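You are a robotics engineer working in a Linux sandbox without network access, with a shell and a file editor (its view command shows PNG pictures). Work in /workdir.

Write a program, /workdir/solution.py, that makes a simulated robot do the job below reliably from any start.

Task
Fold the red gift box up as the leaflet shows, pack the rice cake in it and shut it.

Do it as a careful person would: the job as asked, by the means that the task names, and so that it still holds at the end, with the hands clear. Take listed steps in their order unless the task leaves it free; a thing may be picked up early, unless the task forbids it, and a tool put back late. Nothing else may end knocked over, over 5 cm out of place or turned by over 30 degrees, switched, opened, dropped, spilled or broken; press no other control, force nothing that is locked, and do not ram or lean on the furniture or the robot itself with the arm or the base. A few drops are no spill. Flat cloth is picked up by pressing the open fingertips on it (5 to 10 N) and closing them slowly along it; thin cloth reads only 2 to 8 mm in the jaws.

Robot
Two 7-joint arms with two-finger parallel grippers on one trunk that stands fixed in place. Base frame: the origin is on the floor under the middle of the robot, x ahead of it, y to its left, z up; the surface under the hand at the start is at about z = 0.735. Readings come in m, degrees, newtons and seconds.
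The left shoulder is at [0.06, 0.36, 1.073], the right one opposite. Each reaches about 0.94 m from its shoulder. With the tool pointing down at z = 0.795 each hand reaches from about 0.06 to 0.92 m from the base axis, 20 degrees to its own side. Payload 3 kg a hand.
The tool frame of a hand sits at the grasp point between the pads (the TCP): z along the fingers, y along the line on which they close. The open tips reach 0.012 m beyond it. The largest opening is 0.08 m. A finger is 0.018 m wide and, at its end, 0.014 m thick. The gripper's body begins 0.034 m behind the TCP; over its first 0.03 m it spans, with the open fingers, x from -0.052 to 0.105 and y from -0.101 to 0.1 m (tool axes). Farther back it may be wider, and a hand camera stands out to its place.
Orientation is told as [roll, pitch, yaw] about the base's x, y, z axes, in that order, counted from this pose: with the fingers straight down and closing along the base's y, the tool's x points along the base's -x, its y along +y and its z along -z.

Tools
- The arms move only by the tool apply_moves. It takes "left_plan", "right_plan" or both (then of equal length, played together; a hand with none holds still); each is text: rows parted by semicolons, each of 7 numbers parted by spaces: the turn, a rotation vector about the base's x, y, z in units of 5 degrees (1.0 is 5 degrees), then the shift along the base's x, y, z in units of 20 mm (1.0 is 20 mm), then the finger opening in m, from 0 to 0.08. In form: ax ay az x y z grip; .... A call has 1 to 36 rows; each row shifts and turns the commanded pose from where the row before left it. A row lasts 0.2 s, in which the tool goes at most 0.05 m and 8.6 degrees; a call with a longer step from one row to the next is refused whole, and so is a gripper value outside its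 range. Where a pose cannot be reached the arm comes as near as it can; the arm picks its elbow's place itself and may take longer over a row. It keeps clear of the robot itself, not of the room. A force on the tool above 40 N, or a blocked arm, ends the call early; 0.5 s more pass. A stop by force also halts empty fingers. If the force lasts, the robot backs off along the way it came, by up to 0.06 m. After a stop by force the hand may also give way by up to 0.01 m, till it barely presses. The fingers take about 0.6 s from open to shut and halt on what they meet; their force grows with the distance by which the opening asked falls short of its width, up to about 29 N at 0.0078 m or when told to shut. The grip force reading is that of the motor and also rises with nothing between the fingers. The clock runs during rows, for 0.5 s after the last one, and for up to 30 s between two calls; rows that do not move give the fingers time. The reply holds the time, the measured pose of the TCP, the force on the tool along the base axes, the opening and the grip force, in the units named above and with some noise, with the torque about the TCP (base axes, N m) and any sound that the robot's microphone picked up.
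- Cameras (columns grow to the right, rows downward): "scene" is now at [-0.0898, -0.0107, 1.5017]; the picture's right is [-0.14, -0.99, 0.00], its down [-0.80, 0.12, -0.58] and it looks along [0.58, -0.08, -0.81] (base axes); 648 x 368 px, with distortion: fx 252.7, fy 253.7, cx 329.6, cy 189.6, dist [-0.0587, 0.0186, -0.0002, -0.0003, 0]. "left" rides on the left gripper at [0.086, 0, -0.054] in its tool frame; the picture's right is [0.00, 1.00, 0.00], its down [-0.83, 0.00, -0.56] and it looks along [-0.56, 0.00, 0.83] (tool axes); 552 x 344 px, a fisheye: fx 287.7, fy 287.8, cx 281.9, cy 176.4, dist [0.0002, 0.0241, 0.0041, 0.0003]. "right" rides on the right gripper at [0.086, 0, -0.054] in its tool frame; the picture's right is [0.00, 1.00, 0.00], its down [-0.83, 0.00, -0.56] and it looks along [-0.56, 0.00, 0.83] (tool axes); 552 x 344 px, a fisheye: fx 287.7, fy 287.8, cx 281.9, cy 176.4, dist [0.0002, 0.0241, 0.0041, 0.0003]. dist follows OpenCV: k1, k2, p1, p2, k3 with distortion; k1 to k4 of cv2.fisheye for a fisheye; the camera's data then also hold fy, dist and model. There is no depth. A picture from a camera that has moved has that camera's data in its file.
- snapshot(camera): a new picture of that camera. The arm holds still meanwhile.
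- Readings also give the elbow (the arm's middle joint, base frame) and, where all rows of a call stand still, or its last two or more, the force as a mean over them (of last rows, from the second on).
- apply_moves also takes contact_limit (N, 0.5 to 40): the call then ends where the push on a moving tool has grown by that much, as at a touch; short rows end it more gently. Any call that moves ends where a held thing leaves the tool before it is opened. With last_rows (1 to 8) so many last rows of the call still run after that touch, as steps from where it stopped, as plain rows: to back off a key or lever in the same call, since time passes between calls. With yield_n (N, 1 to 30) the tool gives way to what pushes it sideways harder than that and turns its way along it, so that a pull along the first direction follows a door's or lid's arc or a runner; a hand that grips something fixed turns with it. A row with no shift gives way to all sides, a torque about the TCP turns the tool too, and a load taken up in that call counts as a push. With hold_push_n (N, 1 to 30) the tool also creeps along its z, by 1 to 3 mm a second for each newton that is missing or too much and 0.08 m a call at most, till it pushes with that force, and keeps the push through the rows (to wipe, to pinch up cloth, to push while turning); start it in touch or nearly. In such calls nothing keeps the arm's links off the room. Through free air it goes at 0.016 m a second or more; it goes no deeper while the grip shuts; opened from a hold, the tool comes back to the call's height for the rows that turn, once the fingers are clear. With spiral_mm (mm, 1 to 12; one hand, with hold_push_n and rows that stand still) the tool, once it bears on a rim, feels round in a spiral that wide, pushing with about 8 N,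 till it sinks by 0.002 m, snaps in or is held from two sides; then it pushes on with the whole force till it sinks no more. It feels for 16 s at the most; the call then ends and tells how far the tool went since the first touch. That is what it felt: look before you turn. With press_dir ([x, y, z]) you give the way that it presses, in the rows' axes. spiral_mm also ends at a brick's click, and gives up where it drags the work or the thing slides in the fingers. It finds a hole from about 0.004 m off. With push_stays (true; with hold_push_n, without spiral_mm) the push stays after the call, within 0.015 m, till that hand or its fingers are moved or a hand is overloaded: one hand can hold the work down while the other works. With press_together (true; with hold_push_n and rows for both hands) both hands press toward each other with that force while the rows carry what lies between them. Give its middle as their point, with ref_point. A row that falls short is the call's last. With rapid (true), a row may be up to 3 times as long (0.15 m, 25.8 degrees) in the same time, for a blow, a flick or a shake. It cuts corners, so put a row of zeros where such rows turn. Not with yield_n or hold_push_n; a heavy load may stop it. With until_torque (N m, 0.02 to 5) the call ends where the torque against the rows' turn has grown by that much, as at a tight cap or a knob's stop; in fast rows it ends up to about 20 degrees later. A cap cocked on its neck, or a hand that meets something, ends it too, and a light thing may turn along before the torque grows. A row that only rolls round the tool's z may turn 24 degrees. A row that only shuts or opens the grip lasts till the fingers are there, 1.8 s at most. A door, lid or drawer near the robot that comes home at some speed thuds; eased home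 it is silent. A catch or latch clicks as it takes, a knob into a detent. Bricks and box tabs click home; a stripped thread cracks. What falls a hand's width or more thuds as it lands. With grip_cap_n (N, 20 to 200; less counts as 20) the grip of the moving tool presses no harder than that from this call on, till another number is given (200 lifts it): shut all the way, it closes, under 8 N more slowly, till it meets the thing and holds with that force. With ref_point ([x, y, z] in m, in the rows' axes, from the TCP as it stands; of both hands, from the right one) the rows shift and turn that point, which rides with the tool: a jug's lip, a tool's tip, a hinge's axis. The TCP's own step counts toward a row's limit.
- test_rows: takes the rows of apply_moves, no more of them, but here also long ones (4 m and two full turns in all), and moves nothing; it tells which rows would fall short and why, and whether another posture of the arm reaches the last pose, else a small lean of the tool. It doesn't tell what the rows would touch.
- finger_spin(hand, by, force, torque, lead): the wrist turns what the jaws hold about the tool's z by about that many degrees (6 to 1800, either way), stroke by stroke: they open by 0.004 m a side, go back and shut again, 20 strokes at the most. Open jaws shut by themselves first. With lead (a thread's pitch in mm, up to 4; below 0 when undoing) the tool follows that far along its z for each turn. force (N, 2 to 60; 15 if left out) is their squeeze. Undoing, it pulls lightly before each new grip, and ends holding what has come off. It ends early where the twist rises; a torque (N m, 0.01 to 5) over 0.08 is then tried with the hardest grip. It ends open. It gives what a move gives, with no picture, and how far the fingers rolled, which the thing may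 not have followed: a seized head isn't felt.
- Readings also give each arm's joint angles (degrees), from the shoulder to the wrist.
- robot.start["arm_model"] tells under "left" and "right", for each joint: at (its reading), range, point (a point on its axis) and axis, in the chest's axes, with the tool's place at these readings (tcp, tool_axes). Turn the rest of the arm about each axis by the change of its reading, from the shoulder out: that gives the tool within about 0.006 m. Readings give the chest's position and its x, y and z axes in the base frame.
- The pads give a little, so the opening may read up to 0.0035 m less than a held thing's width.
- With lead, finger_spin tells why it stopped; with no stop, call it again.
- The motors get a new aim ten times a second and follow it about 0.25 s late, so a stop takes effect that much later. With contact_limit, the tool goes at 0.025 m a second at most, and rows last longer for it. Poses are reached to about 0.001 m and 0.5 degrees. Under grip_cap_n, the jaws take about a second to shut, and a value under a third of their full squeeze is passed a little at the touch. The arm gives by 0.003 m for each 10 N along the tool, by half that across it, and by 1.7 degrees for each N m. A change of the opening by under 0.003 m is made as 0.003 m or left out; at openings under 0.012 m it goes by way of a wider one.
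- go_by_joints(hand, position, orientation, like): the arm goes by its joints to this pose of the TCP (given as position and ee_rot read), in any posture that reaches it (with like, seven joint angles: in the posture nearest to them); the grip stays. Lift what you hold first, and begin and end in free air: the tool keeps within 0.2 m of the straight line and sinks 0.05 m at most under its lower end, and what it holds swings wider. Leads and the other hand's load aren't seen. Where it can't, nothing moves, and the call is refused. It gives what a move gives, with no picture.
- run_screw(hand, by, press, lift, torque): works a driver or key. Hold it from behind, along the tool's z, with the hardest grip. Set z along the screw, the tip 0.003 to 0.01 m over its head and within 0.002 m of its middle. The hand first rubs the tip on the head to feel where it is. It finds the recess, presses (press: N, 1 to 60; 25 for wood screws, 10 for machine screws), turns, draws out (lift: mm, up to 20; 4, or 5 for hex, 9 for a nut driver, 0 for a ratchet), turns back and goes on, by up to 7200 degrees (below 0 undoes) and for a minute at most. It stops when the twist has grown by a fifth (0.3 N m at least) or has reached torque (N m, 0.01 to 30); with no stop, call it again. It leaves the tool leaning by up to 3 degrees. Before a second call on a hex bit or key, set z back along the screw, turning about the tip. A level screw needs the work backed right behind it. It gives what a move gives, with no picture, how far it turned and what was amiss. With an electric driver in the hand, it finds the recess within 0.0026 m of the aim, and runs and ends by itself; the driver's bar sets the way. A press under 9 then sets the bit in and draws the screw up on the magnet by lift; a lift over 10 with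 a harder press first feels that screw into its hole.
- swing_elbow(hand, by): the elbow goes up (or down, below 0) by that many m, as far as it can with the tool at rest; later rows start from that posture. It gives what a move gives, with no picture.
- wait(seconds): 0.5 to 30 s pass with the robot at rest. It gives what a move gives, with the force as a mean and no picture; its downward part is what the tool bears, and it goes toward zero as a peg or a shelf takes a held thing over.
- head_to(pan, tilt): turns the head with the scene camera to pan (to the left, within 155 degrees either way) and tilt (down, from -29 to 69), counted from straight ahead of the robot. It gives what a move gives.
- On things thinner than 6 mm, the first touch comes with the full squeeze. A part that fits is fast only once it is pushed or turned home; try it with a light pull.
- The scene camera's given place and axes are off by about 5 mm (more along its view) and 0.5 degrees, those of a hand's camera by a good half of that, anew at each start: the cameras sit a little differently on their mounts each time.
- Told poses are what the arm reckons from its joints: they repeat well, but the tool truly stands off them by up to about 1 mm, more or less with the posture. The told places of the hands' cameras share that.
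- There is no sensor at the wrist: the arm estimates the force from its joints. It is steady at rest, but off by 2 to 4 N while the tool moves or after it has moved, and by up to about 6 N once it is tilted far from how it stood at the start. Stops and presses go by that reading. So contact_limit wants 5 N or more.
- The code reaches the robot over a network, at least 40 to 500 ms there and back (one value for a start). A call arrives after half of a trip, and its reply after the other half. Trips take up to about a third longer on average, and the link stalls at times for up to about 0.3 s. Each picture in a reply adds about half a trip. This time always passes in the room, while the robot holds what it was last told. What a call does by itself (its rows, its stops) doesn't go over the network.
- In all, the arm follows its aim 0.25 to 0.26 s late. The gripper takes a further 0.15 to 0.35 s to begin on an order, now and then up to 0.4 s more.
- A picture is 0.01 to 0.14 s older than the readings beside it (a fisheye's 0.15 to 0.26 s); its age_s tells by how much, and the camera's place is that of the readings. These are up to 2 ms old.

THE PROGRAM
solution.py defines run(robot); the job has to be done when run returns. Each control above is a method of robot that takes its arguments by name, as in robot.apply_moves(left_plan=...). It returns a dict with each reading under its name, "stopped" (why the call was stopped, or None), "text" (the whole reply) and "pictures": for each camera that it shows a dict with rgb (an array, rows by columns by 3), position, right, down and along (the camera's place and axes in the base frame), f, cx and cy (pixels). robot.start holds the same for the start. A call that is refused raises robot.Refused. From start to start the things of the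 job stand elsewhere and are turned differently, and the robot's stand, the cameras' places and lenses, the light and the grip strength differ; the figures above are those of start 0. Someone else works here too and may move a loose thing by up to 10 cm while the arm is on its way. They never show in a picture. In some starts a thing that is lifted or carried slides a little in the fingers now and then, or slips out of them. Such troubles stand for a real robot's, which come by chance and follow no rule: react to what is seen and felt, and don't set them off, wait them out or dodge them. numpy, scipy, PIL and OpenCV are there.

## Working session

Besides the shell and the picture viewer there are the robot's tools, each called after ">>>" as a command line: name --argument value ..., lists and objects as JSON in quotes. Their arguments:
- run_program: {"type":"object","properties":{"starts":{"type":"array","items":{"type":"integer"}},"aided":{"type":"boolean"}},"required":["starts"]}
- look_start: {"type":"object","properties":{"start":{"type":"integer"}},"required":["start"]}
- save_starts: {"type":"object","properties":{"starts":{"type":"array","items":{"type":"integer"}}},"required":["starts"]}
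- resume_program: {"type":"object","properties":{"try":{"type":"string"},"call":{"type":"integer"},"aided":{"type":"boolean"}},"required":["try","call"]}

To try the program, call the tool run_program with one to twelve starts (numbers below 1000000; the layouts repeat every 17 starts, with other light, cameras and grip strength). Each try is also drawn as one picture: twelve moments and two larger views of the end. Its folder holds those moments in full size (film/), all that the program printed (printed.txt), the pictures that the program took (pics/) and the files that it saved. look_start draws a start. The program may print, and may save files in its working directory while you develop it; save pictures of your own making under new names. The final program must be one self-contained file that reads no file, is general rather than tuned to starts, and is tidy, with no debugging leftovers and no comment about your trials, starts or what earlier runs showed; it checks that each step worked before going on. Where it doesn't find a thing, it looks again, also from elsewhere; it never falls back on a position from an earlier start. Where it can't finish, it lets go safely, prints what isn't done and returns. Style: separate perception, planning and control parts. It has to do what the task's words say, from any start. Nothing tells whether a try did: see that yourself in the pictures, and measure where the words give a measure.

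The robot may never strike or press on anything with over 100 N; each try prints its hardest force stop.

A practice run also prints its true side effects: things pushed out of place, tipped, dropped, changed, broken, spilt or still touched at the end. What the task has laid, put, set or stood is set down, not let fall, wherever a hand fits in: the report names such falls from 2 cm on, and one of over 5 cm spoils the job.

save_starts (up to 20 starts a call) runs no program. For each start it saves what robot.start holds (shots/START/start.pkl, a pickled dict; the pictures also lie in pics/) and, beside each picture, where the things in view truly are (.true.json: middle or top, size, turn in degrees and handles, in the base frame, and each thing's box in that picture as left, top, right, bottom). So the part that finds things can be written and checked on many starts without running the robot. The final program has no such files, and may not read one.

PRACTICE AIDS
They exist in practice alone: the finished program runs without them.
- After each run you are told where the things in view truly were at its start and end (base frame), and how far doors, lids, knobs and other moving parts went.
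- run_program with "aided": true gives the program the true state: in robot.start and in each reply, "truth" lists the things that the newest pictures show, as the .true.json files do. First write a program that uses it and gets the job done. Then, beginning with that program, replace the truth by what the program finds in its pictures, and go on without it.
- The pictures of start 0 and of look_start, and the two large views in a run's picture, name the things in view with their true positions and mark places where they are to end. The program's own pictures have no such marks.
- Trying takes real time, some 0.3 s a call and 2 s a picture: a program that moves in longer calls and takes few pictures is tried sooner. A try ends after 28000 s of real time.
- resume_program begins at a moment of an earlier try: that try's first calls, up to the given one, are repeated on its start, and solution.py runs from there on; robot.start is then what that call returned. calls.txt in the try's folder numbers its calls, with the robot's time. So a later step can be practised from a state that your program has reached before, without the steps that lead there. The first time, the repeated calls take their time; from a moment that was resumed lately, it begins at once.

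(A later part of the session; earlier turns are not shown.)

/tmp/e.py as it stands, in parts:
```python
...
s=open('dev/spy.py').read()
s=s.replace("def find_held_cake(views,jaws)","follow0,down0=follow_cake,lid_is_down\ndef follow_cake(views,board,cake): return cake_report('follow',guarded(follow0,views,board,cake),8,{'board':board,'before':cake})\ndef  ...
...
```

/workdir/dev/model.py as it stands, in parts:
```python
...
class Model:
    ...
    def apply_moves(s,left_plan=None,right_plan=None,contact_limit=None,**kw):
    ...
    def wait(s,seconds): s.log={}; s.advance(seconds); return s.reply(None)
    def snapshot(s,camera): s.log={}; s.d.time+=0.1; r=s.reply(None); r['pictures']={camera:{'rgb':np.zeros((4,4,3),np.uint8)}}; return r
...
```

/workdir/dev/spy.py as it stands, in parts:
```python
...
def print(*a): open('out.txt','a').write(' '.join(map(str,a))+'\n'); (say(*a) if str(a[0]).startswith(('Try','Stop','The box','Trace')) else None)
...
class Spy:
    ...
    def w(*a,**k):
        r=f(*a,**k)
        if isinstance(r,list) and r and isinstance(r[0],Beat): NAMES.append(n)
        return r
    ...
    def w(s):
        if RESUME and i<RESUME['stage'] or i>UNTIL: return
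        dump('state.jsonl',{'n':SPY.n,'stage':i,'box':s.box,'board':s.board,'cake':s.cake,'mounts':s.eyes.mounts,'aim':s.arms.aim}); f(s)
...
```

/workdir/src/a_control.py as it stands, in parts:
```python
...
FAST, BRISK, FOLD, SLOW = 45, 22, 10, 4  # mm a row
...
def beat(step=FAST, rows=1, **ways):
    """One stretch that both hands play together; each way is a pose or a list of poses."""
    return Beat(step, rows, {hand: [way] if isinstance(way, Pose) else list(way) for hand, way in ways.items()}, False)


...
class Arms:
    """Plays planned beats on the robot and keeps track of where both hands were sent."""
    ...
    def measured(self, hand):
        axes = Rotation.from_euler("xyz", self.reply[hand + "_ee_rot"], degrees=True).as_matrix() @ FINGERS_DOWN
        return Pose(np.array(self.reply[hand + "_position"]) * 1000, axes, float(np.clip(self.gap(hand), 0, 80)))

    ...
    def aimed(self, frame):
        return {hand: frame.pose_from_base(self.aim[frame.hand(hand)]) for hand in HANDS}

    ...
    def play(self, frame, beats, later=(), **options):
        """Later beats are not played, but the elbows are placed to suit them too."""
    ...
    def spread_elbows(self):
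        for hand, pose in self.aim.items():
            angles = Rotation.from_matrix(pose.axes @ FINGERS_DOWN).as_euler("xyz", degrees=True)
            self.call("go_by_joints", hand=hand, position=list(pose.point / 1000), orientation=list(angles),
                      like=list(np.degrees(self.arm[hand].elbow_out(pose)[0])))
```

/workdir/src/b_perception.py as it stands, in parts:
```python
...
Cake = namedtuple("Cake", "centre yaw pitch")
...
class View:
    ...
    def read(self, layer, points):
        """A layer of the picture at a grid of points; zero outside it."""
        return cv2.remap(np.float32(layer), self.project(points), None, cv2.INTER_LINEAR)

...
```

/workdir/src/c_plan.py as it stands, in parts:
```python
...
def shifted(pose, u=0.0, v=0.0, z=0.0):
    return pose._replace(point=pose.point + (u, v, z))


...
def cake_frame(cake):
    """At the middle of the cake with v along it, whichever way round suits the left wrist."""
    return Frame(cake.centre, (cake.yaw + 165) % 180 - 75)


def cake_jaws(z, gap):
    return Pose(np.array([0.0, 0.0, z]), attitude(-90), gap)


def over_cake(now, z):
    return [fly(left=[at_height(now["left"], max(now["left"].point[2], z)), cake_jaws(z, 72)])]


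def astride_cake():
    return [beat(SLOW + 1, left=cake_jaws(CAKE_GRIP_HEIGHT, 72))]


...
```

```bash
cd /workdir; python3 dev/x2.py '030_start0' '031_start0'; python3 - <<'E'
import json,numpy as np
for run in ('030_start0','031_start0'):
    for l in open(f'/workdir/runs/{run}/log.jsonl'):
        r=json.loads(l); p=r.get('args',{}).get('left_plan')
        print(r.get('n'),r.get('call'),r.get('time_s'),p and [round(float(w.split()[6])*1000,1) for w in p.split(';')][-6:],r.get('left_finger_gap'),r.get('left_grip_force'),r.get('stopped'))
E
python3 dev/x2.py '036*' '046*' | grep -v "x19\|x21" | cut -c1-150
```

```text
030_start0
031_start0
1 apply_moves 2.0 None 0.0699 0.0 None
2 snapshot None None None None None
3 apply_moves 4.4 None 0.0699 0.1 None
4 apply_moves 6.3 None 0.0551 0.1 None
5 apply_moves 8.3 None 0.0489 0.0 None
6 apply_moves 9.9 None 0.046 0.7 None
7 apply_moves 11.4 None 0.0406 3.1 stopped in row 4 (left hand): the held thing left the tool; the commanded pose is now the measured one
8 apply_moves 13.2 None 0.0343 11.6 stopped in row 4 (left hand): the held thing left the tool; the commanded pose is now the measured one
9 snapshot None None None None None
10 apply_moves 14.5 None 0.04 1.8 stopped in row 2 (left hand): the held thing left the tool; the commanded pose is now the measured one
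11 snapshot None None None None None
12 apply_moves 17.2 None 0.0393 0.0 None
13 apply_moves 20.2 None 0.0705 0.0 None
14 apply_moves 26.2 None 0.0034 0.1 None
15 apply_moves 34.1 None 0.0244 0.0 None
16 apply_moves 36.9 None 0.0244 0.1 None
17 apply_moves 42.6 None 0.0244 0.0 None
18 apply_moves 44.4 None 0.0 19.7 None
19 snapshot None None None None None
20 snapshot None None None None None
21 snapshot None None None None None
1 go_by_joints 3.2 None 0.0801 0.0 None
2 apply_moves 5.2 None 0.0601 0.0 None
3 apply_moves 6.5 None 0.0393 3.4 None
4 apply_moves 8.1 None 0.0393 3.5 None
5 apply_moves 10.7 None 0.039 3.0 None
6 apply_moves 12.9 None 0.038 0.0 stopped in row 8 (left hand): the held thing left the tool; the commanded pose is now the measured one
7 apply_moves 15.3 None 0.0601 0.0 None
8 apply_moves 17.3 None 0.0221 0.1 None
9 apply_moves 19.6 None 0.0702 0.0 None
10 snapshot None None None None None
11 go_by_joints 23.1 None 0.0702 0.1 None
12 apply_moves 28.9 None 0.0034 0.1 None
13 apply_moves 36.9 None 0.0234 0.1 None
14 apply_moves 39.6 None 0.0234 0.0 None
15 apply_moves 45.2 None 0.0234 0.0 None
16 apply_moves 48.6 None 0.0 22.7 None
17 apply_moves 50.5 None 0.0 22.7 None
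18 apply_moves 54.2 None 0.0 22.9 None
19 apply_moves 56.4 None 0.0 23.0 None
20 apply_moves 62.3 None 0.0239 0.1 None
21 apply_moves 70.3 None 0.0242 0.8 None
22 apply_moves 76.0 None 0.0239 0.0 None
23 apply_moves 84.0 None 0.0 22.1 None
24 apply_moves 87.6 None 0.0 22.5 None
25 apply_moves 89.7 None 0.0 22.7 None
26 apply_moves 95.5 None 0.0 22.7 None
036_start0
   29 t30.1-33.9 from 72.0 34.2x4 34.2mx2 ->36.4/7.1 F [-0.1, 0.1, -2.9] dz1 cz784 t1  
036_start10
   28 t33.0-37.2 from 72.0 34.2x4 34.2mx2 ->36.1/7.3 F [-0.4, -0.7, -1.8] dz6 cz784 t1  
   165 t339.3-343.8 from 72.0 34.2x4 34.2mx2 ->36.4/6.4 F [1.0, -1.5, -3.9] dz6 cz776 t0  
   166 t343.8-350.1 from 36.4 34.2mx27 ->36.5/6.5 F [2.4, -0.5, -1.0] dz6 cz868 t14  
036_start11
   146 t310.0-314.3 from 72.0 34.2x4 34.2mx2 ->36.6/8.9 F [0.8, -1.9, -3.3] dz5 cz785 t0  
   147 t314.3-319.6 from 36.6 34.2mx18 ->36.6/8.7 F [-0.3, -0.8, -3.4] dz5 cz870 t14  
036_start12
   154 t278.1-281.2 from 71.8 34.2x4 34.2mx2 ->35.7/7.3 F [1.5, -2.1, 0.4] dz6 cz775 t0  
   155 t281.2-287.2 from 35.7 34.2mx26 ->35.7/7.6 F [0.2, -2.6, -2.8] dz6 cz868 t14  
036_start13
   149 t269.0-272.0 from 72.0 34.2x4 34.2mx2 ->36.2/7.8 F [-1.2, -0.1, -3.2] dz5 cz784 t0  
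   150 t272.0-275.9 from 36.2 34.2mx16 ->36.2/8.3 F [0.3, -2.3, -2.2] dz5 cz868 t14  
036_start14
   142 t275.7-278.4 from 72.0 34.2x4 34.2mx2 ->28.9/16.9 F [-2.2, 1.7, 0.1] dz5 cz765 t1  stopped in row 3 (left hand): the held thing left the tool; 
   143 t278.4-280.3 from 28.9 34.2mx3 34.2x1 34.2mx2 ->34.2/0.1 F [-0.5, -0.2, -0.9] dz25 cz765 t4  
   158 t293.1-295.6 from 71.6 34.2x4 34.2mx2 ->28.3/15.1 F [0.6, 0.7, 0.9] dz4 cz765 t0  stopped in row 2 (left hand): the held thing left the tool; 
   159 t295.6-297.7 from 28.3 34.2mx3 34.2x2 34.2mx2 ->34.4/1.9 F [0.1, -0.3, -2.7] dz10 cz777 t13  
   174 t310.4-313.0 from 71.6 34.2x4 34.2mx2 ->33.8/1.6 F [-0.6, 0.8, 0.3] dz4 cz765 t0  stopped in row 3 (left hand): the held thing left the tool; 
   175 t313.0-314.9 from 33.8 34.2mx3 34.2x1 34.2mx2 ->33.8/1.4 F [-0.9, 0.8, -4.1] dz10 cz778 t13  
036_start15
036_start2
   147 t307.3-311.5 from 72.0 34.2x4 34.2mx2 ->35.6/9.2 F [1.5, -0.5, -2.5] dz6 cz785 t0  
   148 t311.5-316.4 from 35.6 34.2mx20 ->35.6/9.1 F [2.5, -0.8, -1.5] dz6 cz868 t14  
036_start4
   149 t293.3-297.2 from 72.1 34.2x4 34.2mx2 ->35.9/8.2 F [2.3, 1.3, -2.3] dz6 cz784 t0  
   150 t297.2-302.9 from 35.9 34.2mx24 ->35.9/8.4 F [3.5, 2.7, -3.1] dz6 cz867 t14  
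036_start6
   147 t253.4-256.2 from 72.0 34.2x4 34.2mx2 ->36.1/6.6 F [0.2, -0.4, -3.3] dz5 cz784 t2  
   148 t256.2-260.4 from 36.1 34.2mx18 ->36.1/6.4 F [0.7, 1.2, -2.9] dz7 cz867 t16  
036_start7
   28 t25.3-27.9 from 72.0 34.2x4 34.2mx2 ->36.1/9.4 F [0.2, -0.2, -4.4] dz5 cz785 t0  
036_start9
   148 t269.9-274.0 from 72.0 34.2x4 34.2mx2 ->35.5/7.8 F [-0.9, 1.0, -4.8] dz5 cz784 t6  
046_start102
   32 t33.6-37.5 from 71.9 34.2x4 34.2mx2 ->35.6/7.9 F [-2.2, -0.2, -4.0] dz5 cz785 t0  
   183 t353.5-357.3 from 71.9 34.2x4 34.2mx2 ->35.6/8.1 F [-1.1, 2.4, -4.2] dz6 cz775 t0  
   184 t357.3-364.4 from 35.6 34.2mx27 ->35.6/7.8 F [0.3, 1.3, -1.4] dz6 cz869 t14  
046_start103
   147 t254.8-257.6 from 72.0 34.2x4 34.2mx2 ->36.1/7.8 F [0.9, 1.4, -3.0] dz7 cz780 t6  
046_start105
   155 t348.0-352.6 from 72.0 34.2x4 34.2mx2 ->35.8/8.0 F [2.6, -0.4, -3.6] dz5 cz784 t1  
   177 t375.6-380.2 from 72.0 34.2x4 34.2mx2 ->35.8/7.8 F [-0.7, 0.6, -3.9] dz5 cz784 t0  
046_start106
   153 t264.1-266.8 from 72.1 34.2x4 34.2mx2 ->36.2/7.9 F [-1.3, 0.1, -2.6] dz5 cz785 t0  
   154 t266.8-272.4 from 36.2 34.2mx25 ->36.2/8.1 F [-2.9, -1.1, -1.6] dz5 cz869 t14  
046_start107
046_start109
   28 t25.0-28.1 from 72.0 34.2x4 34.2mx2 ->35.8/8.5 F [0.4, -1.5, -2.2] dz6 cz784 t1  
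   172 t304.5-307.5 from 72.0 34.2x4 34.2mx2 ->35.8/7.5 F [1.0, -1.7, -1.6] dz12 cz771 t15  
   173 t307.5-312.2 from 35.8 34.2mx20 ->36.2/7.5 F [0.2, 0.3, -2.0] dz17 cz857 t43  
046_start110
   150 t315.5-320.0 from 72.2 34.2x4 34.2mx2 ->36.7/8.7 F [-0.3, -2.0, -0.3] dz6 cz775 t0  
   151 t320.0-325.8 from 36.7 34.2mx24 ->36.7/9.1 F [-0.8, 0.1, -1.9] dz6 cz867 t14  
046_start112
   28 t28.7-31.8 from 71.9 34.2x4 34.2mx2 ->36.0/7.2 F [-0.4, -0.8, -4.9] dz4 cz785 t0  
   170 t301.9-305.1 from 71.9 34.2x4 34.2mx2 ->36.2/6.5 F [-0.4, 0.3, -4.7] dz3 cz776 t0  
   171 t305.1-311.4 from 36.2 34.2mx27 ->36.2/6.0 F [-1.6, 0.4, -5.2] dz3 cz870 t14  
046_start114
   150 t273.2-276.4 from 72.0 34.2x4 34.2mx2 ->35.8/7.6 F [-1.2, 0.0, -4.4] dz7 cz775 t3  
   151 t276.4-282.5 from 35.8 34.2mx27 ->35.8/7.7 F [-1.1, 1.0, -3.2] dz10 cz864 t19  
046_start116
   150 t326.2-330.3 from 72.0 34.2x4 34.2mx2 ->29.8/15.5 F [-0.3, 0.3, 0.8] dz5 cz765 t1  stopped in row 4 (left hand): the held thing left the tool; 
   151 t330.3-332.8 from 29.8 34.2mx5 ->33.2/0.7 F [-0.3, 1.3, 0.6] dz26 cz765 t0  
   166 t348.5-353.4 from 71.8 34.2x4 34.2mx2 ->34.6/2.0 F [0.3, -0.2, -2.3] dz9 cz779 t15  
   167 t353.4-355.5 from 34.6 34.2mx9 60.0x1 60.0mx5 ->33.8/0.0 F [-1.0, 1.0, -0.8] dz31 cz765 t0  stopped in row 7 (left hand): the held thing left t
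   182 t370.7-374.4 from 71.8 34.2x4 34.2mx2 ->29.3/13.8 F [0.1, -0.1, 0.6] dz3 cz765 t0  stopped in row 3 (left hand): the held thing left the tool; 
   183 t374.4-376.5 from 29.3 34.2mx3 34.2x1 34.2mx2 ->34.1/2.6 F [0.7, 0.4, -2.4] dz6 cz781 t8  
   204 t400.3-404.0 from 72.4 34.2x4 34.2mx2 ->32.9/4.0 F [-0.4, 0.7, -0.3] dz6 cz765 t1  stopped in row 2 (left hand): the held thing left the tool; 
   205 t404.0-406.4 from 32.9 34.2mx3 34.2x2 34.2mx2 ->32.8/3.6 F [0.8, 0.5, -3.0] dz6 cz784 t1  
046_start117
   154 t309.4-313.4 from 72.0 34.2x4 34.2mx2 ->36.3/9.4 F [-0.5, 0.7, -2.4] dz5 cz785 t1  
   155 t313.4-318.3 from 36.3 34.2mx20 ->36.3/9.3 F [-0.3, 1.0, -1.6] dz6 cz868 t13  
046_start118
   148 t280.4-283.9 from 72.1 34.2x4 34.2mx2 ->35.9/6.9 F [0.8, -0.8, -2.9] dz5 cz780 t6  
   149 t283.9-290.0 from 35.9 34.2mx23 ->36.0/6.5 F [0.3, -0.5, -3.2] dz8 cz867 t17  
```

```bash
cd /workdir; grep -l test_rows runs/*/calls.txt | head; grep -h '"test_rows"' runs/*/log.jsonl | head -2 | cut -c1-600; cat dev/build.py; tail -22 runs/045_start14/solution.py | cut -c1-200;  tail -30 runs/041_start14/solution.py | cut -c1-200
```

```text
"""build.py: plain solution.py.  build.py spy [ASSIST=0] [UNTIL=stage] [RUN=runs/x STAGE=n] [PATCH=file]: with the logging driver"""
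import sys,os,json,re
s=''.join(open('/workdir/src/'+f).read() for f in sorted(os.listdir('/workdir/src')) if f.endswith('.py'))
if len(sys.argv)>1:
    o=dict(a.split('=') for a in sys.argv[2:]); R=None
    if 'RUN' in o: R=[r for r in map(json.loads,open(o['RUN']+'/state.jsonl')) if r['stage']==int(o['STAGE'])][-1]; print('resume at call',R['n'])
    plans=[n for n in re.findall(r'^def (\w+)',open('/workdir/src/c_plan.py').read(),re.M) if n not in('scoop_front_edge',)]
    stages=re.findall(r'", job\.(\w+)\)',s)
    s+=(open(o['PATCH']).read() if 'PATCH' in o else '')+'\nRESUME=%r\nASSIST=%s\nUNTIL=%s\nPLANS=%r\nSTAGES=%r\n'%(R,o.get('ASSIST',1),o.get('UNTIL',9),plans,stages)+open('/workdir/dev/spy.py').read()
compile(s,'s','exec'); open('/workdir/solution.py','w').write(s)
def run(robot):
    out=[]
    def rd(r): out.append('%.1f/%.1f%s@%.1f z%.4f yaw%.0f'%(r['left_finger_gap']*1000,r['left_grip_force'],'!' if r['stopped'] else '',r['time_s'],r['left_position'][2],r['left_ee_rot'][2]))
    def go(g,t=0,**k): return robot.apply_moves(left_plan='0 0 0 0 0 0 %g'%(g/1000),**k)
    for by in (-30,-100):
        go(60); r=robot.finger_spin(hand='left',by=by,force=7,lead=-1); rd(r); out.append(str([l for l in r['text'].split('\n') if not l.startswith(('left_','right_','chest','head','time','left j','ri
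    go(72); print('X',' '.join(out))
    dump('looks.jsonl',{'n':SPY.n,'what':what,'mounts':JOB.eyes.mounts,'got':c,**extra})
    if 'rice cake' not in SPY.things: print('   ',what,SPY.n,c and (c.centre,round(c.yaw))); return c
    t=SPY.cake(); e=c and np.r_[c.centre-t.centre,(c.yaw-t.yaw+90)%180-90]; helped=ASSIST and SPY.fresh('rice cake') and (not c or np.abs(e).max()>limit)
    print('   ',what,SPY.n,t.centre,'t%d'%SPY.things['rice cake']['tilt'],'err',e,'ASSIST'*bool(helped)); return t if helped else c
def find_cake(views,board,near,radius): return cake_report('cake',guarded(find_cake0,views,board,near,radius),8,{'board':board,'near':near,'radius':radius})
def find_held_cake(views,jaws): return cake_report('held',guarded(held0,views,jaws),6,{'jaws':jaws})
def cake_is_inside(box,views):
    r=guarded(inside0,box,views); dump('looks.jsonl',{'n':SPY.n,'what':'inside','guess':box,'mounts':JOB.eyes.mounts,'got':bool(r)})
    if 'rice cake' not in SPY.things: print('    inside',r); return r
    p=SPY.box().frame.from_base(SPY.cake().centre); t=abs(p[0])<30 and abs(p[1])<30 and p[2]<32
    print('    inside',r,p,'ASSIST'*bool(ASSIST and t!=r)); return t if ASSIST else r
def calibrate(s,blank,views):
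    b=calibrate0(s,blank,views); print('    calibrate',SPY.n,b and (berr(b,SPY.box()) if SPY.things else b.frame.origin),*[m*[1,1,1,570,570,570] for m in s.mounts.values()]); return b
Eyes.calibrate=calibrate
init0=Job.__init__
def init(s,robot):
    global JOB; JOB=s; init0(s,robot)
    if RESUME:
        s.box=Box(Frame(*RESUME['box'][0]),RESUME['box'][1]); s.board=Frame(*RESUME['board']); s.cake=Cake(np.array(RESUME['cake'][0]),*RESUME['cake'][1:])
        s.eyes.mounts={k:np.array(v) for k,v in RESUME['mounts'].items()}; s.arms.aim={h:Pose(np.array(p),np.array(R),g) for h,(p,R,g) in RESUME['aim'].items()}
Job.__init__=init
def staged(i,name,f):
    def w(s):
        if RESUME and i<RESUME['stage'] or i>UNTIL: return
        dump('state.jsonl',{'n':SPY.n,'stage':i,'box':s.box,'board':s.board,'cake':s.cake,'mounts':s.eyes.mounts,'aim':s.arms.aim}); f(s)
    return w
for i_,n_ in enumerate(STAGES): setattr(Job,n_,staged(i_,n_,getattr(Job,n_)))
run0=run
def run(robot):
    global SPY; SPY=Spy(robot); guarded(run0,SPY)
```

```bash
cd /workdir; cat > dev/g1.py <<'E'

def run(robot):
    A=Arms(robot); A.spread_elbows()
    c=[t for t in robot.start['truth'] if t['name']=='rice cake'][0]; cake=Cake(np.array(c['centre'])*1000,c['yaw'],0); f=cake_frame(cake)
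    A.play(f,over_cake(A.aimed(f),70)); A.play(f,astride_cake())
    def out(*a): open('out.txt','a').write(' '.join(map(str,a))+'\n')
    def rd(r): return '%.1f/%.1f%s@%.2f'%(r['left_finger_gap']*1000,r['left_grip_force'],'!' if r['stopped'] else '',r['time_s'])
    def rows(*gs): return robot.apply_moves(left_plan=';'.join('0 0 0 0 0 %g %g'%(0.01*(-1)**i*(g>0),abs(g)/1000) for i,g in enumerate(gs)))
    def watch(tag,r):
        o=[rd(r)]; t0=r['time_s']
        for i in range(40):
            q=robot.test_rows(left_plan='0 0 0 0 0 0 0.04')
            if 'left_finger_gap' not in q: break
            o.append(rd(q))
            if q['time_s']>t0+2: break
        if len(o)==1:
            for i in range(8):
                p=robot.snapshot(camera='left')['pictures']['left']; cv2.imwrite('g_%s_%d.png'%(tag,i),p['rgb'][...,::-1])
            o.append(str(q)[:200]*(tag=='T1'))
        o.append(rd(robot.wait(seconds=0.5))); out(tag,*o)
    def at(v,gap):
        r=rows(-gap); A.reply={**A.reply,**r}; A.aim['left']=A.measured('left')._replace(gap=gap)
        A.play(f,[beat(BRISK,left=shifted(cake_jaws(6,gap),v=v))]); out('at',v,rd(A.reply))
    at(0,72); watch('T1',rows(34.2))
    at(27,54); watch('T2',rows(34.2,35.6))
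    at(-27,72); watch('T3',rows(-34.2))
    at(52,72); watch('T4',rows(60,50,42,34.2))
    at(-52,80); watch('T5',rows(-34.2))
    rows(-72)
E
cat src/a_control.py src/b_perception.py src/c_plan.py dev/g1.py > solution.py; python3 -c "compile(open('/workdir/solution.py').read(),'s','exec')"
```

```text
(no output)
```

>>> run_program --starts '[14,116,103,31]' --aided true

```text
start 14: the program ran to its end; ended at 58 s after 70 calls; force stops 0; side effects: gift roll broken; picture: runs/047_start14/film.png
truly, at the start (base frame, m): red gift box middle [0.383, -0.075, 0.745], turned -89.0 degrees; rice cake middle [0.549, 0.181, 0.765], turned -161.0 degrees; red gift box inside top [0.387, -0.075, 0.747], turned -89.0 degrees; red gift box right lid wing middle [0.534, -0.181, 0.745], turned to 0.0 degrees (shut 90.0, open 0.0); red gift box right back ear middle [0.458, -0.189, 0.745], turned to 0.0 degrees (shut 90.0, open 0.0); red gift box right inner wall middle [0.385, -0.267, 0.745], turned to -0.0 degrees (shut 90.0, open 0.0); red gift box right wall top middle [0.384, -0.235, 0.745], turned to -0.0 degrees (shut 90.0, open 0.0); red gift box right outer wall middle [0.384, -0.203, 0.745], turned to 0.0 degrees (shut 90.0, open 0.0); gift box leaflet middle [0.746, -0.071, 0.877], turned -89.0 degrees; red gift box lid middle [0.533, -0.073, 0.745], turned to -0.0 degrees (shut 90.0, open 0.0); red gift box tuck flap middle [0.604, -0.072, 0.745], turned to -0.0 degrees (shut 90.0, open 0.0); gift box work board middle [0.568, -0.073, 0.739], turned -89.0 degrees; red gift box left lid wing middle [0.532, 0.035, 0.745], turned to 0.0 degrees (shut 90.0, open 0.0); red gift box left back ear middle [0.456, 0.041, 0.745], turned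 to 0.0 degrees (shut 90.0, open 0.0); red gift box left inner wall middle [0.381, 0.118, 0.745], turned to -0.0 degrees (shut 90.0, open 0.0); red gift box back wall middle [0.459, -0.074, 0.745], turned to -0.0 degrees (shut 90.0, open 0.0)
truly, at the end (base frame, m): red gift box middle [0.383, -0.075, 0.745], turned -89.0 degrees; rice cake middle [0.548, 0.18, 0.765], turned -161.0 degrees; red gift box inside top [0.387, -0.075, 0.747], turned -89.0 degrees; red gift box left inner wall middle [0.381, 0.118, 0.745], turned to -0.0 degrees (shut 90.0, open 0.0); red gift box left back ear middle [0.456, 0.041, 0.745], turned to 0.0 degrees (shut 90.0, open 0.0); red gift box left lid wing middle [0.532, 0.035, 0.745], turned to 0.0 degrees (shut 90.0, open 0.0); red gift box left wall top middle [0.381, 0.086, 0.745], turned to -0.0 degrees (shut 90.0, open 0.0); red gift box left outer wall middle [0.381, 0.053, 0.745], turned to 0.0 degrees (shut 90.0, open 0.0); red gift box left front ear middle [0.307, 0.04, 0.745], turned to -0.0 degrees (shut 90.0, open 0.0); red gift box lid middle [0.533, -0.073, 0.745], turned to -0.0 degrees (shut 90.0, open 0.0); red gift box back wall middle [0.459, -0.074, 0.745], turned to -0.0 degrees (shut 90.0, open 0.0); gift box work board middle [0.568, -0.073, 0.739], turned -89.0 degrees; red gift box tuck flap middle [0.604, -0.072, 0.745], turned to -0.0 degrees (shut 90.0, open 0.0); red gift box right lid wing middle [0.534, -0.181, 0.745], turned to 0.0 degrees (shut 90.0, open 0.0); red gift box right back ear middle [0.458, -0.189, 0.745], turned to 0.0 degrees (shut 90.0, open 0.0); red gift box front wall middle [0.307, -0.075, 0.745], turned to 0.0 degrees (shut 90.0, open 0.0)
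truly, parts that move: red gift box right lid wing turns from 90 (shut) to 0 (open) degrees: 0 at the start, 0 to 0 on the way, 0 at the end; red gift box right back ear turns from 90 (shut) to 0 (open) degrees: 0 at the start, 0 to 0 on the way, 0 at the end; red gift box right inner wall turns from 90 (shut) to 0 (open) degrees: -0 at the start, -0 to -0 on the way, 0 at the end; red gift box right wall top turns from 90 (shut) to 0 (open) degrees: -0 at the start, -0 to -0 on the way, -0 at the end; red gift box right outer wall turns from 90 (shut) to 0 (open) degrees: 0 at the start, 0 to 0 on the way, 0 at the end; red gift box lid turns from 90 (shut) to 0 (open) degrees: -0 at the start, -0 to -0 on the way, -0 at the end; red gift box tuck flap turns from 90 (shut) to 0 (open) degrees: -0 at the start, -0 to -0 on the way, -0 at the end; red gift box left lid wing turns from 90 (shut) to 0 (open) degrees: 0 at the start, 0 to 0 on the way, 0 at the end

start 116: the program ran to its end; ended at 77 s after 70 calls; force stops 0; side effects: gift roll broken; picture: runs/047_start116/film.png
truly, at the start (base frame, m): red gift box middle [0.383, -0.075, 0.745], turned -89.0 degrees; rice cake middle [0.549, 0.181, 0.765], turned -161.0 degrees; red gift box inside top [0.387, -0.075, 0.747], turned -89.0 degrees; gift box leaflet middle [0.746, -0.071, 0.877], turned -89.0 degrees; red gift box right lid wing middle [0.534, -0.181, 0.745], turned to 0.0 degrees (shut 90.0, open 0.0); red gift box tuck flap middle [0.604, -0.073, 0.745], turned to -0.0 degrees (shut 90.0, open 0.0); red gift box right back ear middle [0.458, -0.189, 0.745], turned to 0.0 degrees (shut 90.0, open 0.0); gift box work board middle [0.568, -0.073, 0.739], turned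 -89.0 degrees; red gift box lid middle [0.533, -0.073, 0.745], turned to -0.0 degrees (shut 90.0, open 0.0); red gift box left lid wing middle [0.532, 0.035, 0.745], turned to 0.0 degrees (shut 90.0, open 0.0); red gift box back wall middle [0.459, -0.074, 0.745], turned to -0.0 degrees (shut 90.0, open 0.0); red gift box left back ear middle [0.456, 0.041, 0.745], turned to 0.0 degrees (shut 90.0, open 0.0); red gift box right outer wall middle [0.384, -0.203, 0.745], turned to 0.0 degrees (shut 90.0, open 0.0); red gift box right wall top middle [0.384, -0.236, 0.745], turned to -0.0 degrees (shut 90.0, open 0.0); red gift box left inner wall middle [0.381, 0.118, 0.745], turned to -0.0 degrees (shut 90.0, open 0.0); red gift box right inner wall middle [0.384, -0.268, 0.745], turned to -0.0 degrees (shut 90.0, open 0.0)
truly, at the end (base frame, m): red gift box middle [0.383, -0.075, 0.745], turned -89.0 degrees; rice cake middle [0.549, 0.181, 0.765], turned -161.0 degrees; red gift box inside top [0.387, -0.075, 0.747], turned -89.0 degrees; red gift box left inner wall middle [0.381, 0.118, 0.745], turned to 0.0 degrees (shut 90.0, open 0.0); red gift box left back ear middle [0.456, 0.041, 0.745], turned to 0.0 degrees (shut 90.0, open 0.0); red gift box left lid wing middle [0.532, 0.035, 0.745], turned to 0.0 degrees (shut 90.0, open 0.0); red gift box left wall top middle [0.381, 0.086, 0.745], turned to -0.0 degrees (shut 90.0, open 0.0); red gift box left outer wall middle [0.381, 0.053, 0.745], turned to 0.0 degrees (shut 90.0, open 0.0); red gift box left front ear middle [0.307, 0.04, 0.745], turned to -0.0 degrees (shut 90.0, open 0.0); red gift box lid middle [0.533, -0.073, 0.745], turned to -0.0 degrees (shut 90.0, open 0.0); red gift box back wall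 middle [0.459, -0.074, 0.745], turned to -0.0 degrees (shut 90.0, open 0.0); gift box work board middle [0.568, -0.073, 0.739], turned -89.0 degrees; red gift box tuck flap middle [0.604, -0.073, 0.745], turned to -0.0 degrees (shut 90.0, open 0.0); gift box leaflet middle [0.746, -0.071, 0.877], turned -89.0 degrees; red gift box right lid wing middle [0.534, -0.182, 0.745], turned to 0.0 degrees (shut 90.0, open 0.0); red gift box front wall middle [0.307, -0.075, 0.745], turned to 0.0 degrees (shut 90.0, open 0.0)
truly, parts that move: red gift box right lid wing turns from 90 (shut) to 0 (open) degrees: 0 at the start, 0 to 0 on the way, 0 at the end; red gift box tuck flap turns from 90 (shut) to 0 (open) degrees: -0 at the start, -0 to -0 on the way, -0 at the end; red gift box right back ear turns from 90 (shut) to 0 (open) degrees: 0 at the start, 0 to 0 on the way, 0 at the end; red gift box lid turns from 90 (shut) to 0 (open) degrees: -0 at the start, -0 to -0 on the way, -0 at the end; red gift box left lid wing turns from 90 (shut) to 0 (open) degrees: 0 at the start, 0 to 0 on the way, 0 at the end; red gift box back wall turns from 90 (shut) to 0 (open) degrees: -0 at the start, -0 to -0 on the way, -0 at the end; red gift box left back ear turns from 90 (shut) to 0 (open) degrees: 0 at the start, 0 to 0 on the way, 0 at the end; red gift box right outer wall turns from 90 (shut) to 0 (open) degrees: 0 at the start, 0 to 0 on the way, 0 at the end

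start 103: the program ran to its end; ended at 44 s after 70 calls; force stops 0; side effects: gift roll broken; picture: runs/047_start103/film.png
truly, at the start (base frame, m): red gift box middle [0.425, -0.085, 0.745], turned -91.0 degrees; rice cake middle [0.563, 0.227, 0.761], turned 50.0 degrees; red gift box inside top [0.429, -0.085, 0.747], turned -91.0 degrees; red gift box right back ear middle [0.499, -0.201, 0.745], turned to 0.0 degrees (shut 90.0, open 0.0); red gift box right lid wing middle [0.574, -0.195, 0.745], turned to 0.0 degrees (shut 90.0, open 0.0); red gift box right outer wall middle [0.424, -0.213, 0.745], turned to 0.0 degrees (shut 90.0, open 0.0); red gift box right wall top middle [0.424, -0.246, 0.745], turned to -0.0 degrees (shut 90.0, open 0.0); red gift box right inner wall middle [0.423, -0.278, 0.745], turned to -0.0 degrees (shut 90.0, open 0.0); red gift box back wall middle [0.501, -0.086, 0.745], turned to -0.0 degrees (shut 90.0, open 0.0); red gift box lid middle [0.576, -0.086, 0.745], turned to -0.0 degrees (shut 90.0, open 0.0); red gift box right front ear middle [0.35, -0.199, 0.745], turned to -0.0 degrees (shut 90.0, open 0.0); gift box work board middle [0.61, -0.087, 0.739], turned -91.0 degrees; red gift box tuck flap middle [0.646, -0.087, 0.745], turned to -0.0 degrees (shut 90.0, open 0.0); red gift box front wall middle [0.35, -0.084, 0.745], turned to 0.0 degrees (shut 90.0, open 0.0); gift box leaflet middle [0.789, -0.089, 0.877], turned -91.0 degrees; red gift box left back ear middle [0.501, 0.029, 0.745], turned to 0.0 degrees (shut 90.0, open 0.0)
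truly, at the end (base frame, m): red gift box middle [0.425, -0.085, 0.745], turned -91.0 degrees; rice cake middle [0.563, 0.226, 0.761], turned 50.0 degrees; red gift box inside top [0.429, -0.085, 0.747], turned -91.0 degrees; red gift box left inner wall middle [0.427, 0.108, 0.745], turned to -0.0 degrees (shut 90.0, open 0.0); red gift box left wall top middle [0.427, 0.076, 0.745], turned to -0.0 degrees (shut 90.0, open 0.0); red gift box left back ear middle [0.501, 0.029, 0.745], turned to 0.0 degrees (shut 90.0, open 0.0); red gift box left lid wing middle [0.576, 0.022, 0.745], turned to 0.0 degrees (shut 90.0, open 0.0); red gift box left outer wall middle [0.427, 0.043, 0.745], turned to 0.0 degrees (shut 90.0, open 0.0); red gift box left front ear middle [0.352, 0.031, 0.745], turned to -0.0 degrees (shut 90.0, open 0.0); red gift box right back ear middle [0.499, -0.201, 0.745], turned to 0.0 degrees (shut 90.0, open 0.0); red gift box right lid wing middle [0.574, -0.195, 0.745], turned to 0.0 degrees (shut 90.0, open 0.0); red gift box right outer wall middle [0.424, -0.213, 0.745], turned to 0.0 degrees (shut 90.0, open 0.0); red gift box right wall top middle [0.424, -0.246, 0.745], turned to -0.0 degrees (shut 90.0, open 0.0); red gift box right inner wall middle [0.423, -0.278, 0.745], turned to 0.0 degrees (shut 90.0, open 0.0); red gift box back wall middle [0.501, -0.086, 0.745], turned to -0.0 degrees (shut 90.0, open 0.0); red gift box lid middle [0.576, -0.086, 0.745], turned to -0.0 degrees (shut 90.0, open 0.0)
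truly, parts that move: red gift box right back ear turns from 90 (shut) to 0 (open) degrees: 0 at the start, 0 to 0 on the way, 0 at the end; red gift box right lid wing turns from 90 (shut) to 0 (open) degrees: 0 at the start, 0 to 0 on the way, 0 at the end; red gift box right outer wall turns from 90 (shut) to 0 (open) degrees: 0 at the start, 0 to 0 on the way, 0 at the end; red gift box right wall top turns from 90 (shut) to 0 (open) degrees: -0 at the start, -0 to -0 on the way, -0 at the end; red gift box right inner wall turns from 90 (shut) to 0 (open) degrees: -0 at the start, -0 to -0 on the way, 0 at the end; red gift box back wall turns from 90 (shut) to 0 (open) degrees: -0 at the start, -0 to -0 on the way, -0 at the end; red gift box lid turns from 90 (shut) to 0 (open) degrees: -0 at the start, -0 to -0 on the way, -0 at the end; red gift box right front ear turns from 90 (shut) to 0 (open) degrees: -0 at the start, -0 to -0 on the way, 0 at the end

start 31: the program ran to its end; ended at 68 s after 70 calls; force stops 0; side effects: gift roll broken; picture: runs/047_start31/film.png
truly, at the start (base frame, m): red gift box middle [0.383, -0.075, 0.745], turned -89.0 degrees; rice cake middle [0.549, 0.181, 0.765], turned -161.0 degrees; red gift box inside top [0.387, -0.075, 0.747], turned -89.0 degrees; gift box leaflet middle [0.746, -0.071, 0.877], turned -89.0 degrees; red gift box right lid wing middle [0.534, -0.181, 0.745], turned to 0.0 degrees (shut 90.0, open 0.0); red gift box left lid wing middle [0.532, 0.035, 0.745], turned to 0.0 degrees (shut 90.0, open 0.0); red gift box left inner wall middle [0.381, 0.118, 0.745], turned to -0.0 degrees (shut 90.0, open 0.0); red gift box left back ear middle [0.456, 0.041, 0.745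], turned to 0.0 degrees (shut 90.0, open 0.0); red gift box right back ear middle [0.458, -0.189, 0.745], turned to 0.0 degrees (shut 90.0, open 0.0); red gift box left wall top middle [0.381, 0.086, 0.745], turned to -0.0 degrees (shut 90.0, open 0.0); red gift box tuck flap middle [0.604, -0.072, 0.745], turned to -0.0 degrees (shut 90.0, open 0.0); red gift box left outer wall middle [0.381, 0.053, 0.745], turned to 0.0 degrees (shut 90.0, open 0.0); gift box work board middle [0.568, -0.073, 0.739], turned -89.0 degrees; red gift box lid middle [0.533, -0.073, 0.745], turned to -0.0 degrees (shut 90.0, open 0.0); red gift box right inner wall middle [0.385, -0.267, 0.745], turned to -0.0 degrees (shut 90.0, open 0.0); red gift box right wall top middle [0.384, -0.235, 0.745], turned to -0.0 degrees (shut 90.0, open 0.0)
truly, at the end (base frame, m): red gift box middle [0.383, -0.075, 0.745], turned -89.0 degrees; rice cake middle [0.549, 0.181, 0.765], turned -161.0 degrees; red gift box inside top [0.387, -0.075, 0.747], turned -89.0 degrees; red gift box left inner wall middle [0.381, 0.118, 0.745], turned to 0.0 degrees (shut 90.0, open 0.0); red gift box left back ear middle [0.456, 0.041, 0.745], turned to 0.0 degrees (shut 90.0, open 0.0); red gift box left lid wing middle [0.532, 0.035, 0.745], turned to 0.0 degrees (shut 90.0, open 0.0); red gift box left wall top middle [0.381, 0.086, 0.745], turned to -0.0 degrees (shut 90.0, open 0.0); red gift box left outer wall middle [0.381, 0.053, 0.745], turned to 0.0 degrees (shut 90.0, open 0.0); red gift box left front ear middle [0.307, 0.04, 0.745], turned to -0.0 degrees (shut 90.0, open 0.0); red gift box lid middle [0.533, -0.073, 0.745], turned to -0.0 degrees (shut 90.0, open 0.0); red gift box back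 wall middle [0.459, -0.074, 0.745], turned to -0.0 degrees (shut 90.0, open 0.0); gift box work board middle [0.568, -0.073, 0.739], turned -89.0 degrees; red gift box tuck flap middle [0.604, -0.072, 0.745], turned to -0.0 degrees (shut 90.0, open 0.0); red gift box front wall middle [0.307, -0.075, 0.745], turned to 0.0 degrees (shut 90.0, open 0.0); gift box leaflet middle [0.746, -0.071, 0.877], turned -89.0 degrees; red gift box right lid wing middle [0.534, -0.181, 0.745], turned to 0.0 degrees (shut 90.0, open 0.0)
truly, parts that move: red gift box right lid wing turns from 90 (shut) to 0 (open) degrees: 0 at the start, 0 to 0 on the way, 0 at the end; red gift box left lid wing turns from 90 (shut) to 0 (open) degrees: 0 at the start, 0 to 0 on the way, 0 at the end; red gift box left inner wall turns from 90 (shut) to 0 (open) degrees: -0 at the start, -0 to -0 on the way, 0 at the end; red gift box left back ear turns from 90 (shut) to 0 (open) degrees: 0 at the start, 0 to 0 on the way, 0 at the end; red gift box right back ear turns from 90 (shut) to 0 (open) degrees: 0 at the start, 0 to 0 on the way, 0 at the end; red gift box left wall top turns from 90 (shut) to 0 (open) degrees: -0 at the start, -0 to -0 on the way, -0 at the end; red gift box tuck flap turns from 90 (shut) to 0 (open) degrees: -0 at the start, -0 to -0 on the way, -0 at the end; red gift box left outer wall turns from 90 (shut) to 0 (open) degrees: 0 at the start, 0 to 0 on the way, 0 at the end
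```

```bash
cd /workdir; for s in 14 116 103 31; do echo == $s; cut -c1-420 runs/047_start$s/out.txt; done; ls runs/047_start14 | head -20 | tr '\n' ' '
```

```text
== 14
at 0 72.0/0.0@17.60
T1 29.1/17.1!@19.20 {'stopped': None, 'text': 'every row is in reach', 'every row is in reach': '', 'truth': [{'name': 'red gift box', 'centre': [0.383, -0.075, 0.745], 'size': [0.196, 0.093, 0.003], 'yaw': -89.0, 'tilt' 34.6/1.4@22.90
at 27 54.5/0.0@25.30
T2 36.3/1.7@27.50  35.7/1.6@31.30
at -27 71.8/0.1@33.90
T3 34.4/2.9@35.40  34.2/1.3@39.00
at 52 72.2/0.1@41.80
T4 28.7/15.7!@43.70  34.6/1.6@47.80
at -52 79.4/0.2@51.00
T5 33.4/1.5!@52.90  33.4/1.2@56.60
== 116
at 0 72.0/0.0@17.70
T1 30.4/17.6!@19.60 {'stopped': None, 'text': 'every row is in reach', 'every row is in reach': '', 'truth': [{'name': 'red gift box', 'centre': [0.383, -0.075, 0.745], 'size': [0.196, 0.093, 0.003], 'yaw': -89.0, 'tilt' 34.7/2.4@26.70
at 27 53.8/0.0@29.60
T2 34.6/3.0@31.30  34.6/2.0@38.40
at -27 71.5/0.0@41.40
T3 33.1/2.8!@43.00  32.9/3.0@50.10
at 52 71.9/0.1@53.40
T4 33.1/4.4!@56.10  33.0/3.8@63.20
at -52 79.4/0.1@66.70
T5 34.0/3.4@68.40  33.6/2.4@75.50
== 103
at 0 72.0/0.1@14.70
T1 35.8/8.1@16.00 {'stopped': None, 'text': 'every row is in reach', 'every row is in reach': '', 'truth': [{'name': 'red gift box', 'centre': [0.425, -0.085, 0.745], 'size': [0.196, 0.093, 0.003], 'yaw': -91.0, 'tilt' 36.1/8.4@18.00
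at 27 54.0/0.0@20.20
T2 29.4/14.2@22.10  35.8/1.6@24.20
at -27 71.7/0.1@26.70
T3 34.4/2.7@28.10  34.4/2.3@30.10
at 52 72.5/0.0@32.60
T4 33.6/5.9@34.30  33.0/3.1@36.60
at -52 79.8/0.1@39.40
T5 28.3/16.6!@41.00  34.2/1.2@43.00
== 31
at 0 72.0/0.0@16.70
T1 36.2/9.7@18.20 {'stopped': None, 'text': 'every row is in reach', 'every row is in reach': '', 'truth': [{'name': 'red gift box', 'centre': [0.383, -0.075, 0.745], 'size': [0.196, 0.093, 0.003], 'yaw': -89.0, 'tilt' 36.2/10.0@23.90
at 27 54.2/0.1@26.40
T2 32.9/30.4@28.60  36.2/3.6@34.30
at -27 72.2/0.1@37.50
T3 35.3/4.4@39.00  35.3/4.8@44.60
at 52 72.2/0.0@48.00
T4 35.5/5.8@50.00  35.5/5.9@55.60
at -52 79.9/0.0@59.30
T5 34.9/3.9@60.90  34.9/4.8@66.50
calls.txt film film.png g_T1_0.png g_T1_1.png g_T1_2.png g_T1_3.png g_T1_4.png g_T1_5.png g_T1_6.png g_T1_7.png g_T2_0.png g_T2_1.png g_T2_2.png g_T2_3.png g_T2_4.png g_T2_5.png g_T2_6.png g_T2_7.png g_T3_0.png 
```

```bash
cd /workdir; cat > dev/x5.py <<'E'
import cv2,numpy as np,sys,re
for s in sys.argv[2:]:
    d=f'/workdir/runs/{sys.argv[1]}_start{s}/'; txt={l.split()[0]:l for l in open(d+'out.txt') if l[0]=='T'}
    ref=np.float32(cv2.imread(d+'g_T1_7.png',0)); g0=float(re.findall(r'([\d.]+)/[\d.]+@',txt['T1'])[-1])
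    if s=='14': cv2.imwrite('/workdir/dev/a.png',np.hstack([cv2.imread(d+f'g_T1_{i}.png') for i in (0,1,7)]))
    for T in txt:
        o=[]
        for i in range(8):
            im=np.float32(cv2.imread(d+f'g_{T}_{i}.png',0)); sh=[]
            for x0 in (130,340):
                r=cv2.matchTemplate(im[305:340,x0-30:x0+130],ref[305:340,x0:x0+100],cv2.TM_CCOEFF_NORMED)[0]; k=r[1:-1].argmax()+1
                sh.append(k-30+(r[k+1]-r[k-1])/(4*r[k]-2*r[k+1]-2*r[k-1]))
            o.append(g0+(sh[1]-sh[0])/3.4)
        print(s,T,txt[T].split()[1],np.round(o,1),txt[T].split()[-1])
E
python3 dev/x5.py 047 14 116 103 31
```

```text
14 T1 29.1/17.1!@19.20 [34.7 34.8 35.1 34.2 34.7 34.6 34.5 34.6] 34.6/1.4@22.90
14 T2 36.3/1.7@27.50 [35.3 35.9 29.9 35.4 35.5 35.8 35.7 35.7] 35.7/1.6@31.30
14 T3 34.4/2.9@35.40 [34.5 34.5 34.4 34.4 34.3 34.3 34.3 34.4] 34.2/1.3@39.00
14 T4 28.7/15.7!@43.70 [34.2 34.7 34.6 34.6 34.6 34.6 34.6 34.7] 34.6/1.6@47.80
14 T5 33.4/1.5!@52.90 [33.6 33.6 33.6 33.6 33.6 33.6 33.6 33.6] 33.4/1.2@56.60
116 T1 30.4/17.6!@19.60 [34.8 34.7 34.7 34.7 34.7 34.7 34.7 34.7] 34.7/2.4@26.70
116 T2 34.6/3.0@31.30 [34.2 34.2 34.2 34.2 34.2 34.2 34.2 34.2] 34.6/2.0@38.40
116 T3 33.1/2.8!@43.00 [32.8 32.8 32.8 32.8 32.8 32.8 32.8 32.8] 32.9/3.0@50.10
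116 T4 33.1/4.4!@56.10 [32.9 32.9 32.9 32.9 32.9 32.9 32.9 32.9] 33.0/3.8@63.20
116 T5 34.0/3.4@68.40 [33.3 33.3 33.3 33.3 33.3 33.3 33.4 33.3] 33.6/2.4@75.50
103 T1 35.8/8.1@16.00 [36.1 36.1 36.1 36.1 36.1 36.1 36.1 36.1] 36.1/8.4@18.00
103 T2 29.4/14.2@22.10 [29.6 35.3 35.6 35.6 35.9 36.  36.  35.9] 35.8/1.6@24.20
103 T3 34.4/2.7@28.10 [36.2 36.2 36.2 36.2 36.2 36.2 36.1 36.1] 34.4/2.3@30.10
103 T4 33.6/5.9@34.30 [34.  33.4 33.2 33.1 33.  33.1 33.1 33.1] 33.0/3.1@36.60
103 T5 28.3/16.6!@41.00 [36.1 35.9 40.5 40.6 40.7 40.5 40.6 40.7] 34.2/1.2@43.00
31 T1 36.2/9.7@18.20 [36.2 36.2 36.2 36.2 36.2 36.2 36.2 36.2] 36.2/10.0@23.90
31 T2 32.9/30.4@28.60 [36.2 36.  36.  36.  36.  36.  36.  36. ] 36.2/3.6@34.30
31 T3 35.3/4.4@39.00 [35. 35. 35. 35. 35. 35. 35. 35.] 35.3/4.8@44.60
31 T4 35.5/5.8@50.00 [35.3 35.3 35.3 35.3 35.3 35.3 35.3 35.3] 35.5/5.9@55.60
31 T5 34.9/3.9@60.90 [34.7 34.7 34.7 34.8 34.7 34.7 34.7 34.7] 34.9/4.8@66.50
```

```bash
cd /workdir; head -9 runs/047_start14/calls.txt; head -9 runs/047_start116/calls.txt; cat > dev/g2.py <<'E'
import numpy as np
def run(robot):
    out=[]
    def rd(r): out.append('%.1f/%.1f%s@%.1f'%(r['left_finger_gap']*1000,r['left_grip_force'],'!' if r['stopped'] else '',r['time_s'])); return r
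    def rows(*gs,**k): return robot.apply_moves(left_plan=';'.join('0 0 0 0 0 %g %g'%((g[1]/20,g[0]/1000) if isinstance(g,tuple) else (0,g/1000)) for g in gs),**k)
    def dn(*gs): return [(g,-1.5) for g in gs]
    V={'80':([80],[34.2]),'54':([54],[34.2]),'48':([48],[34.2]),'66':([66],[34.2]),'72':([72],[34.2]),
       'mov':([72,(72,6)],dn(34.2,34.2,34.2,34.2)),'ramp':([48,(48,6)],dn(44.5,41,37.6,34.2)),'ramp2':([72,(72,6)],dn(62,52,43,34.2)),
       'trick':([48,(48,3)],dn(37.3,35.7)),'35.5':([72],[35.5]),'36.3':([72],[36.3]),'33':([72],[33]),'two':([72,39],[34.2])}
    for name in ORDER:
        a,b=V[name]; rows(*a); out.append('| '+name); rs=[rd(rows(*b)),rd(robot.wait(seconds=0.5)),rd(robot.wait(seconds=1))]
        if rs[-1]['left_grip_force']<3.5: break
    rows(72); print('X',*out)
E
(cat dev/g2.py; echo "ORDER='80 mov 54 ramp2 35.5'.split()") > solution.py
```

```text
1 4.1 s go_by_joints
2 7.7 s go_by_joints
3 12.5 s apply_moves
4 15.8 s apply_moves
5 16.7 s apply_moves
6 17.6 s apply_moves
7 19.2 s apply_moves
8 19.4 s test_rows
9 19.6 s snapshot
1 3.9 s go_by_joints
2 6.9 s go_by_joints
3 11.9 s apply_moves
4 15.5 s apply_moves
5 16.6 s apply_moves
6 17.7 s apply_moves
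7 19.6 s apply_moves
8 20.0 s test_rows
9 20.4 s snapshot
```

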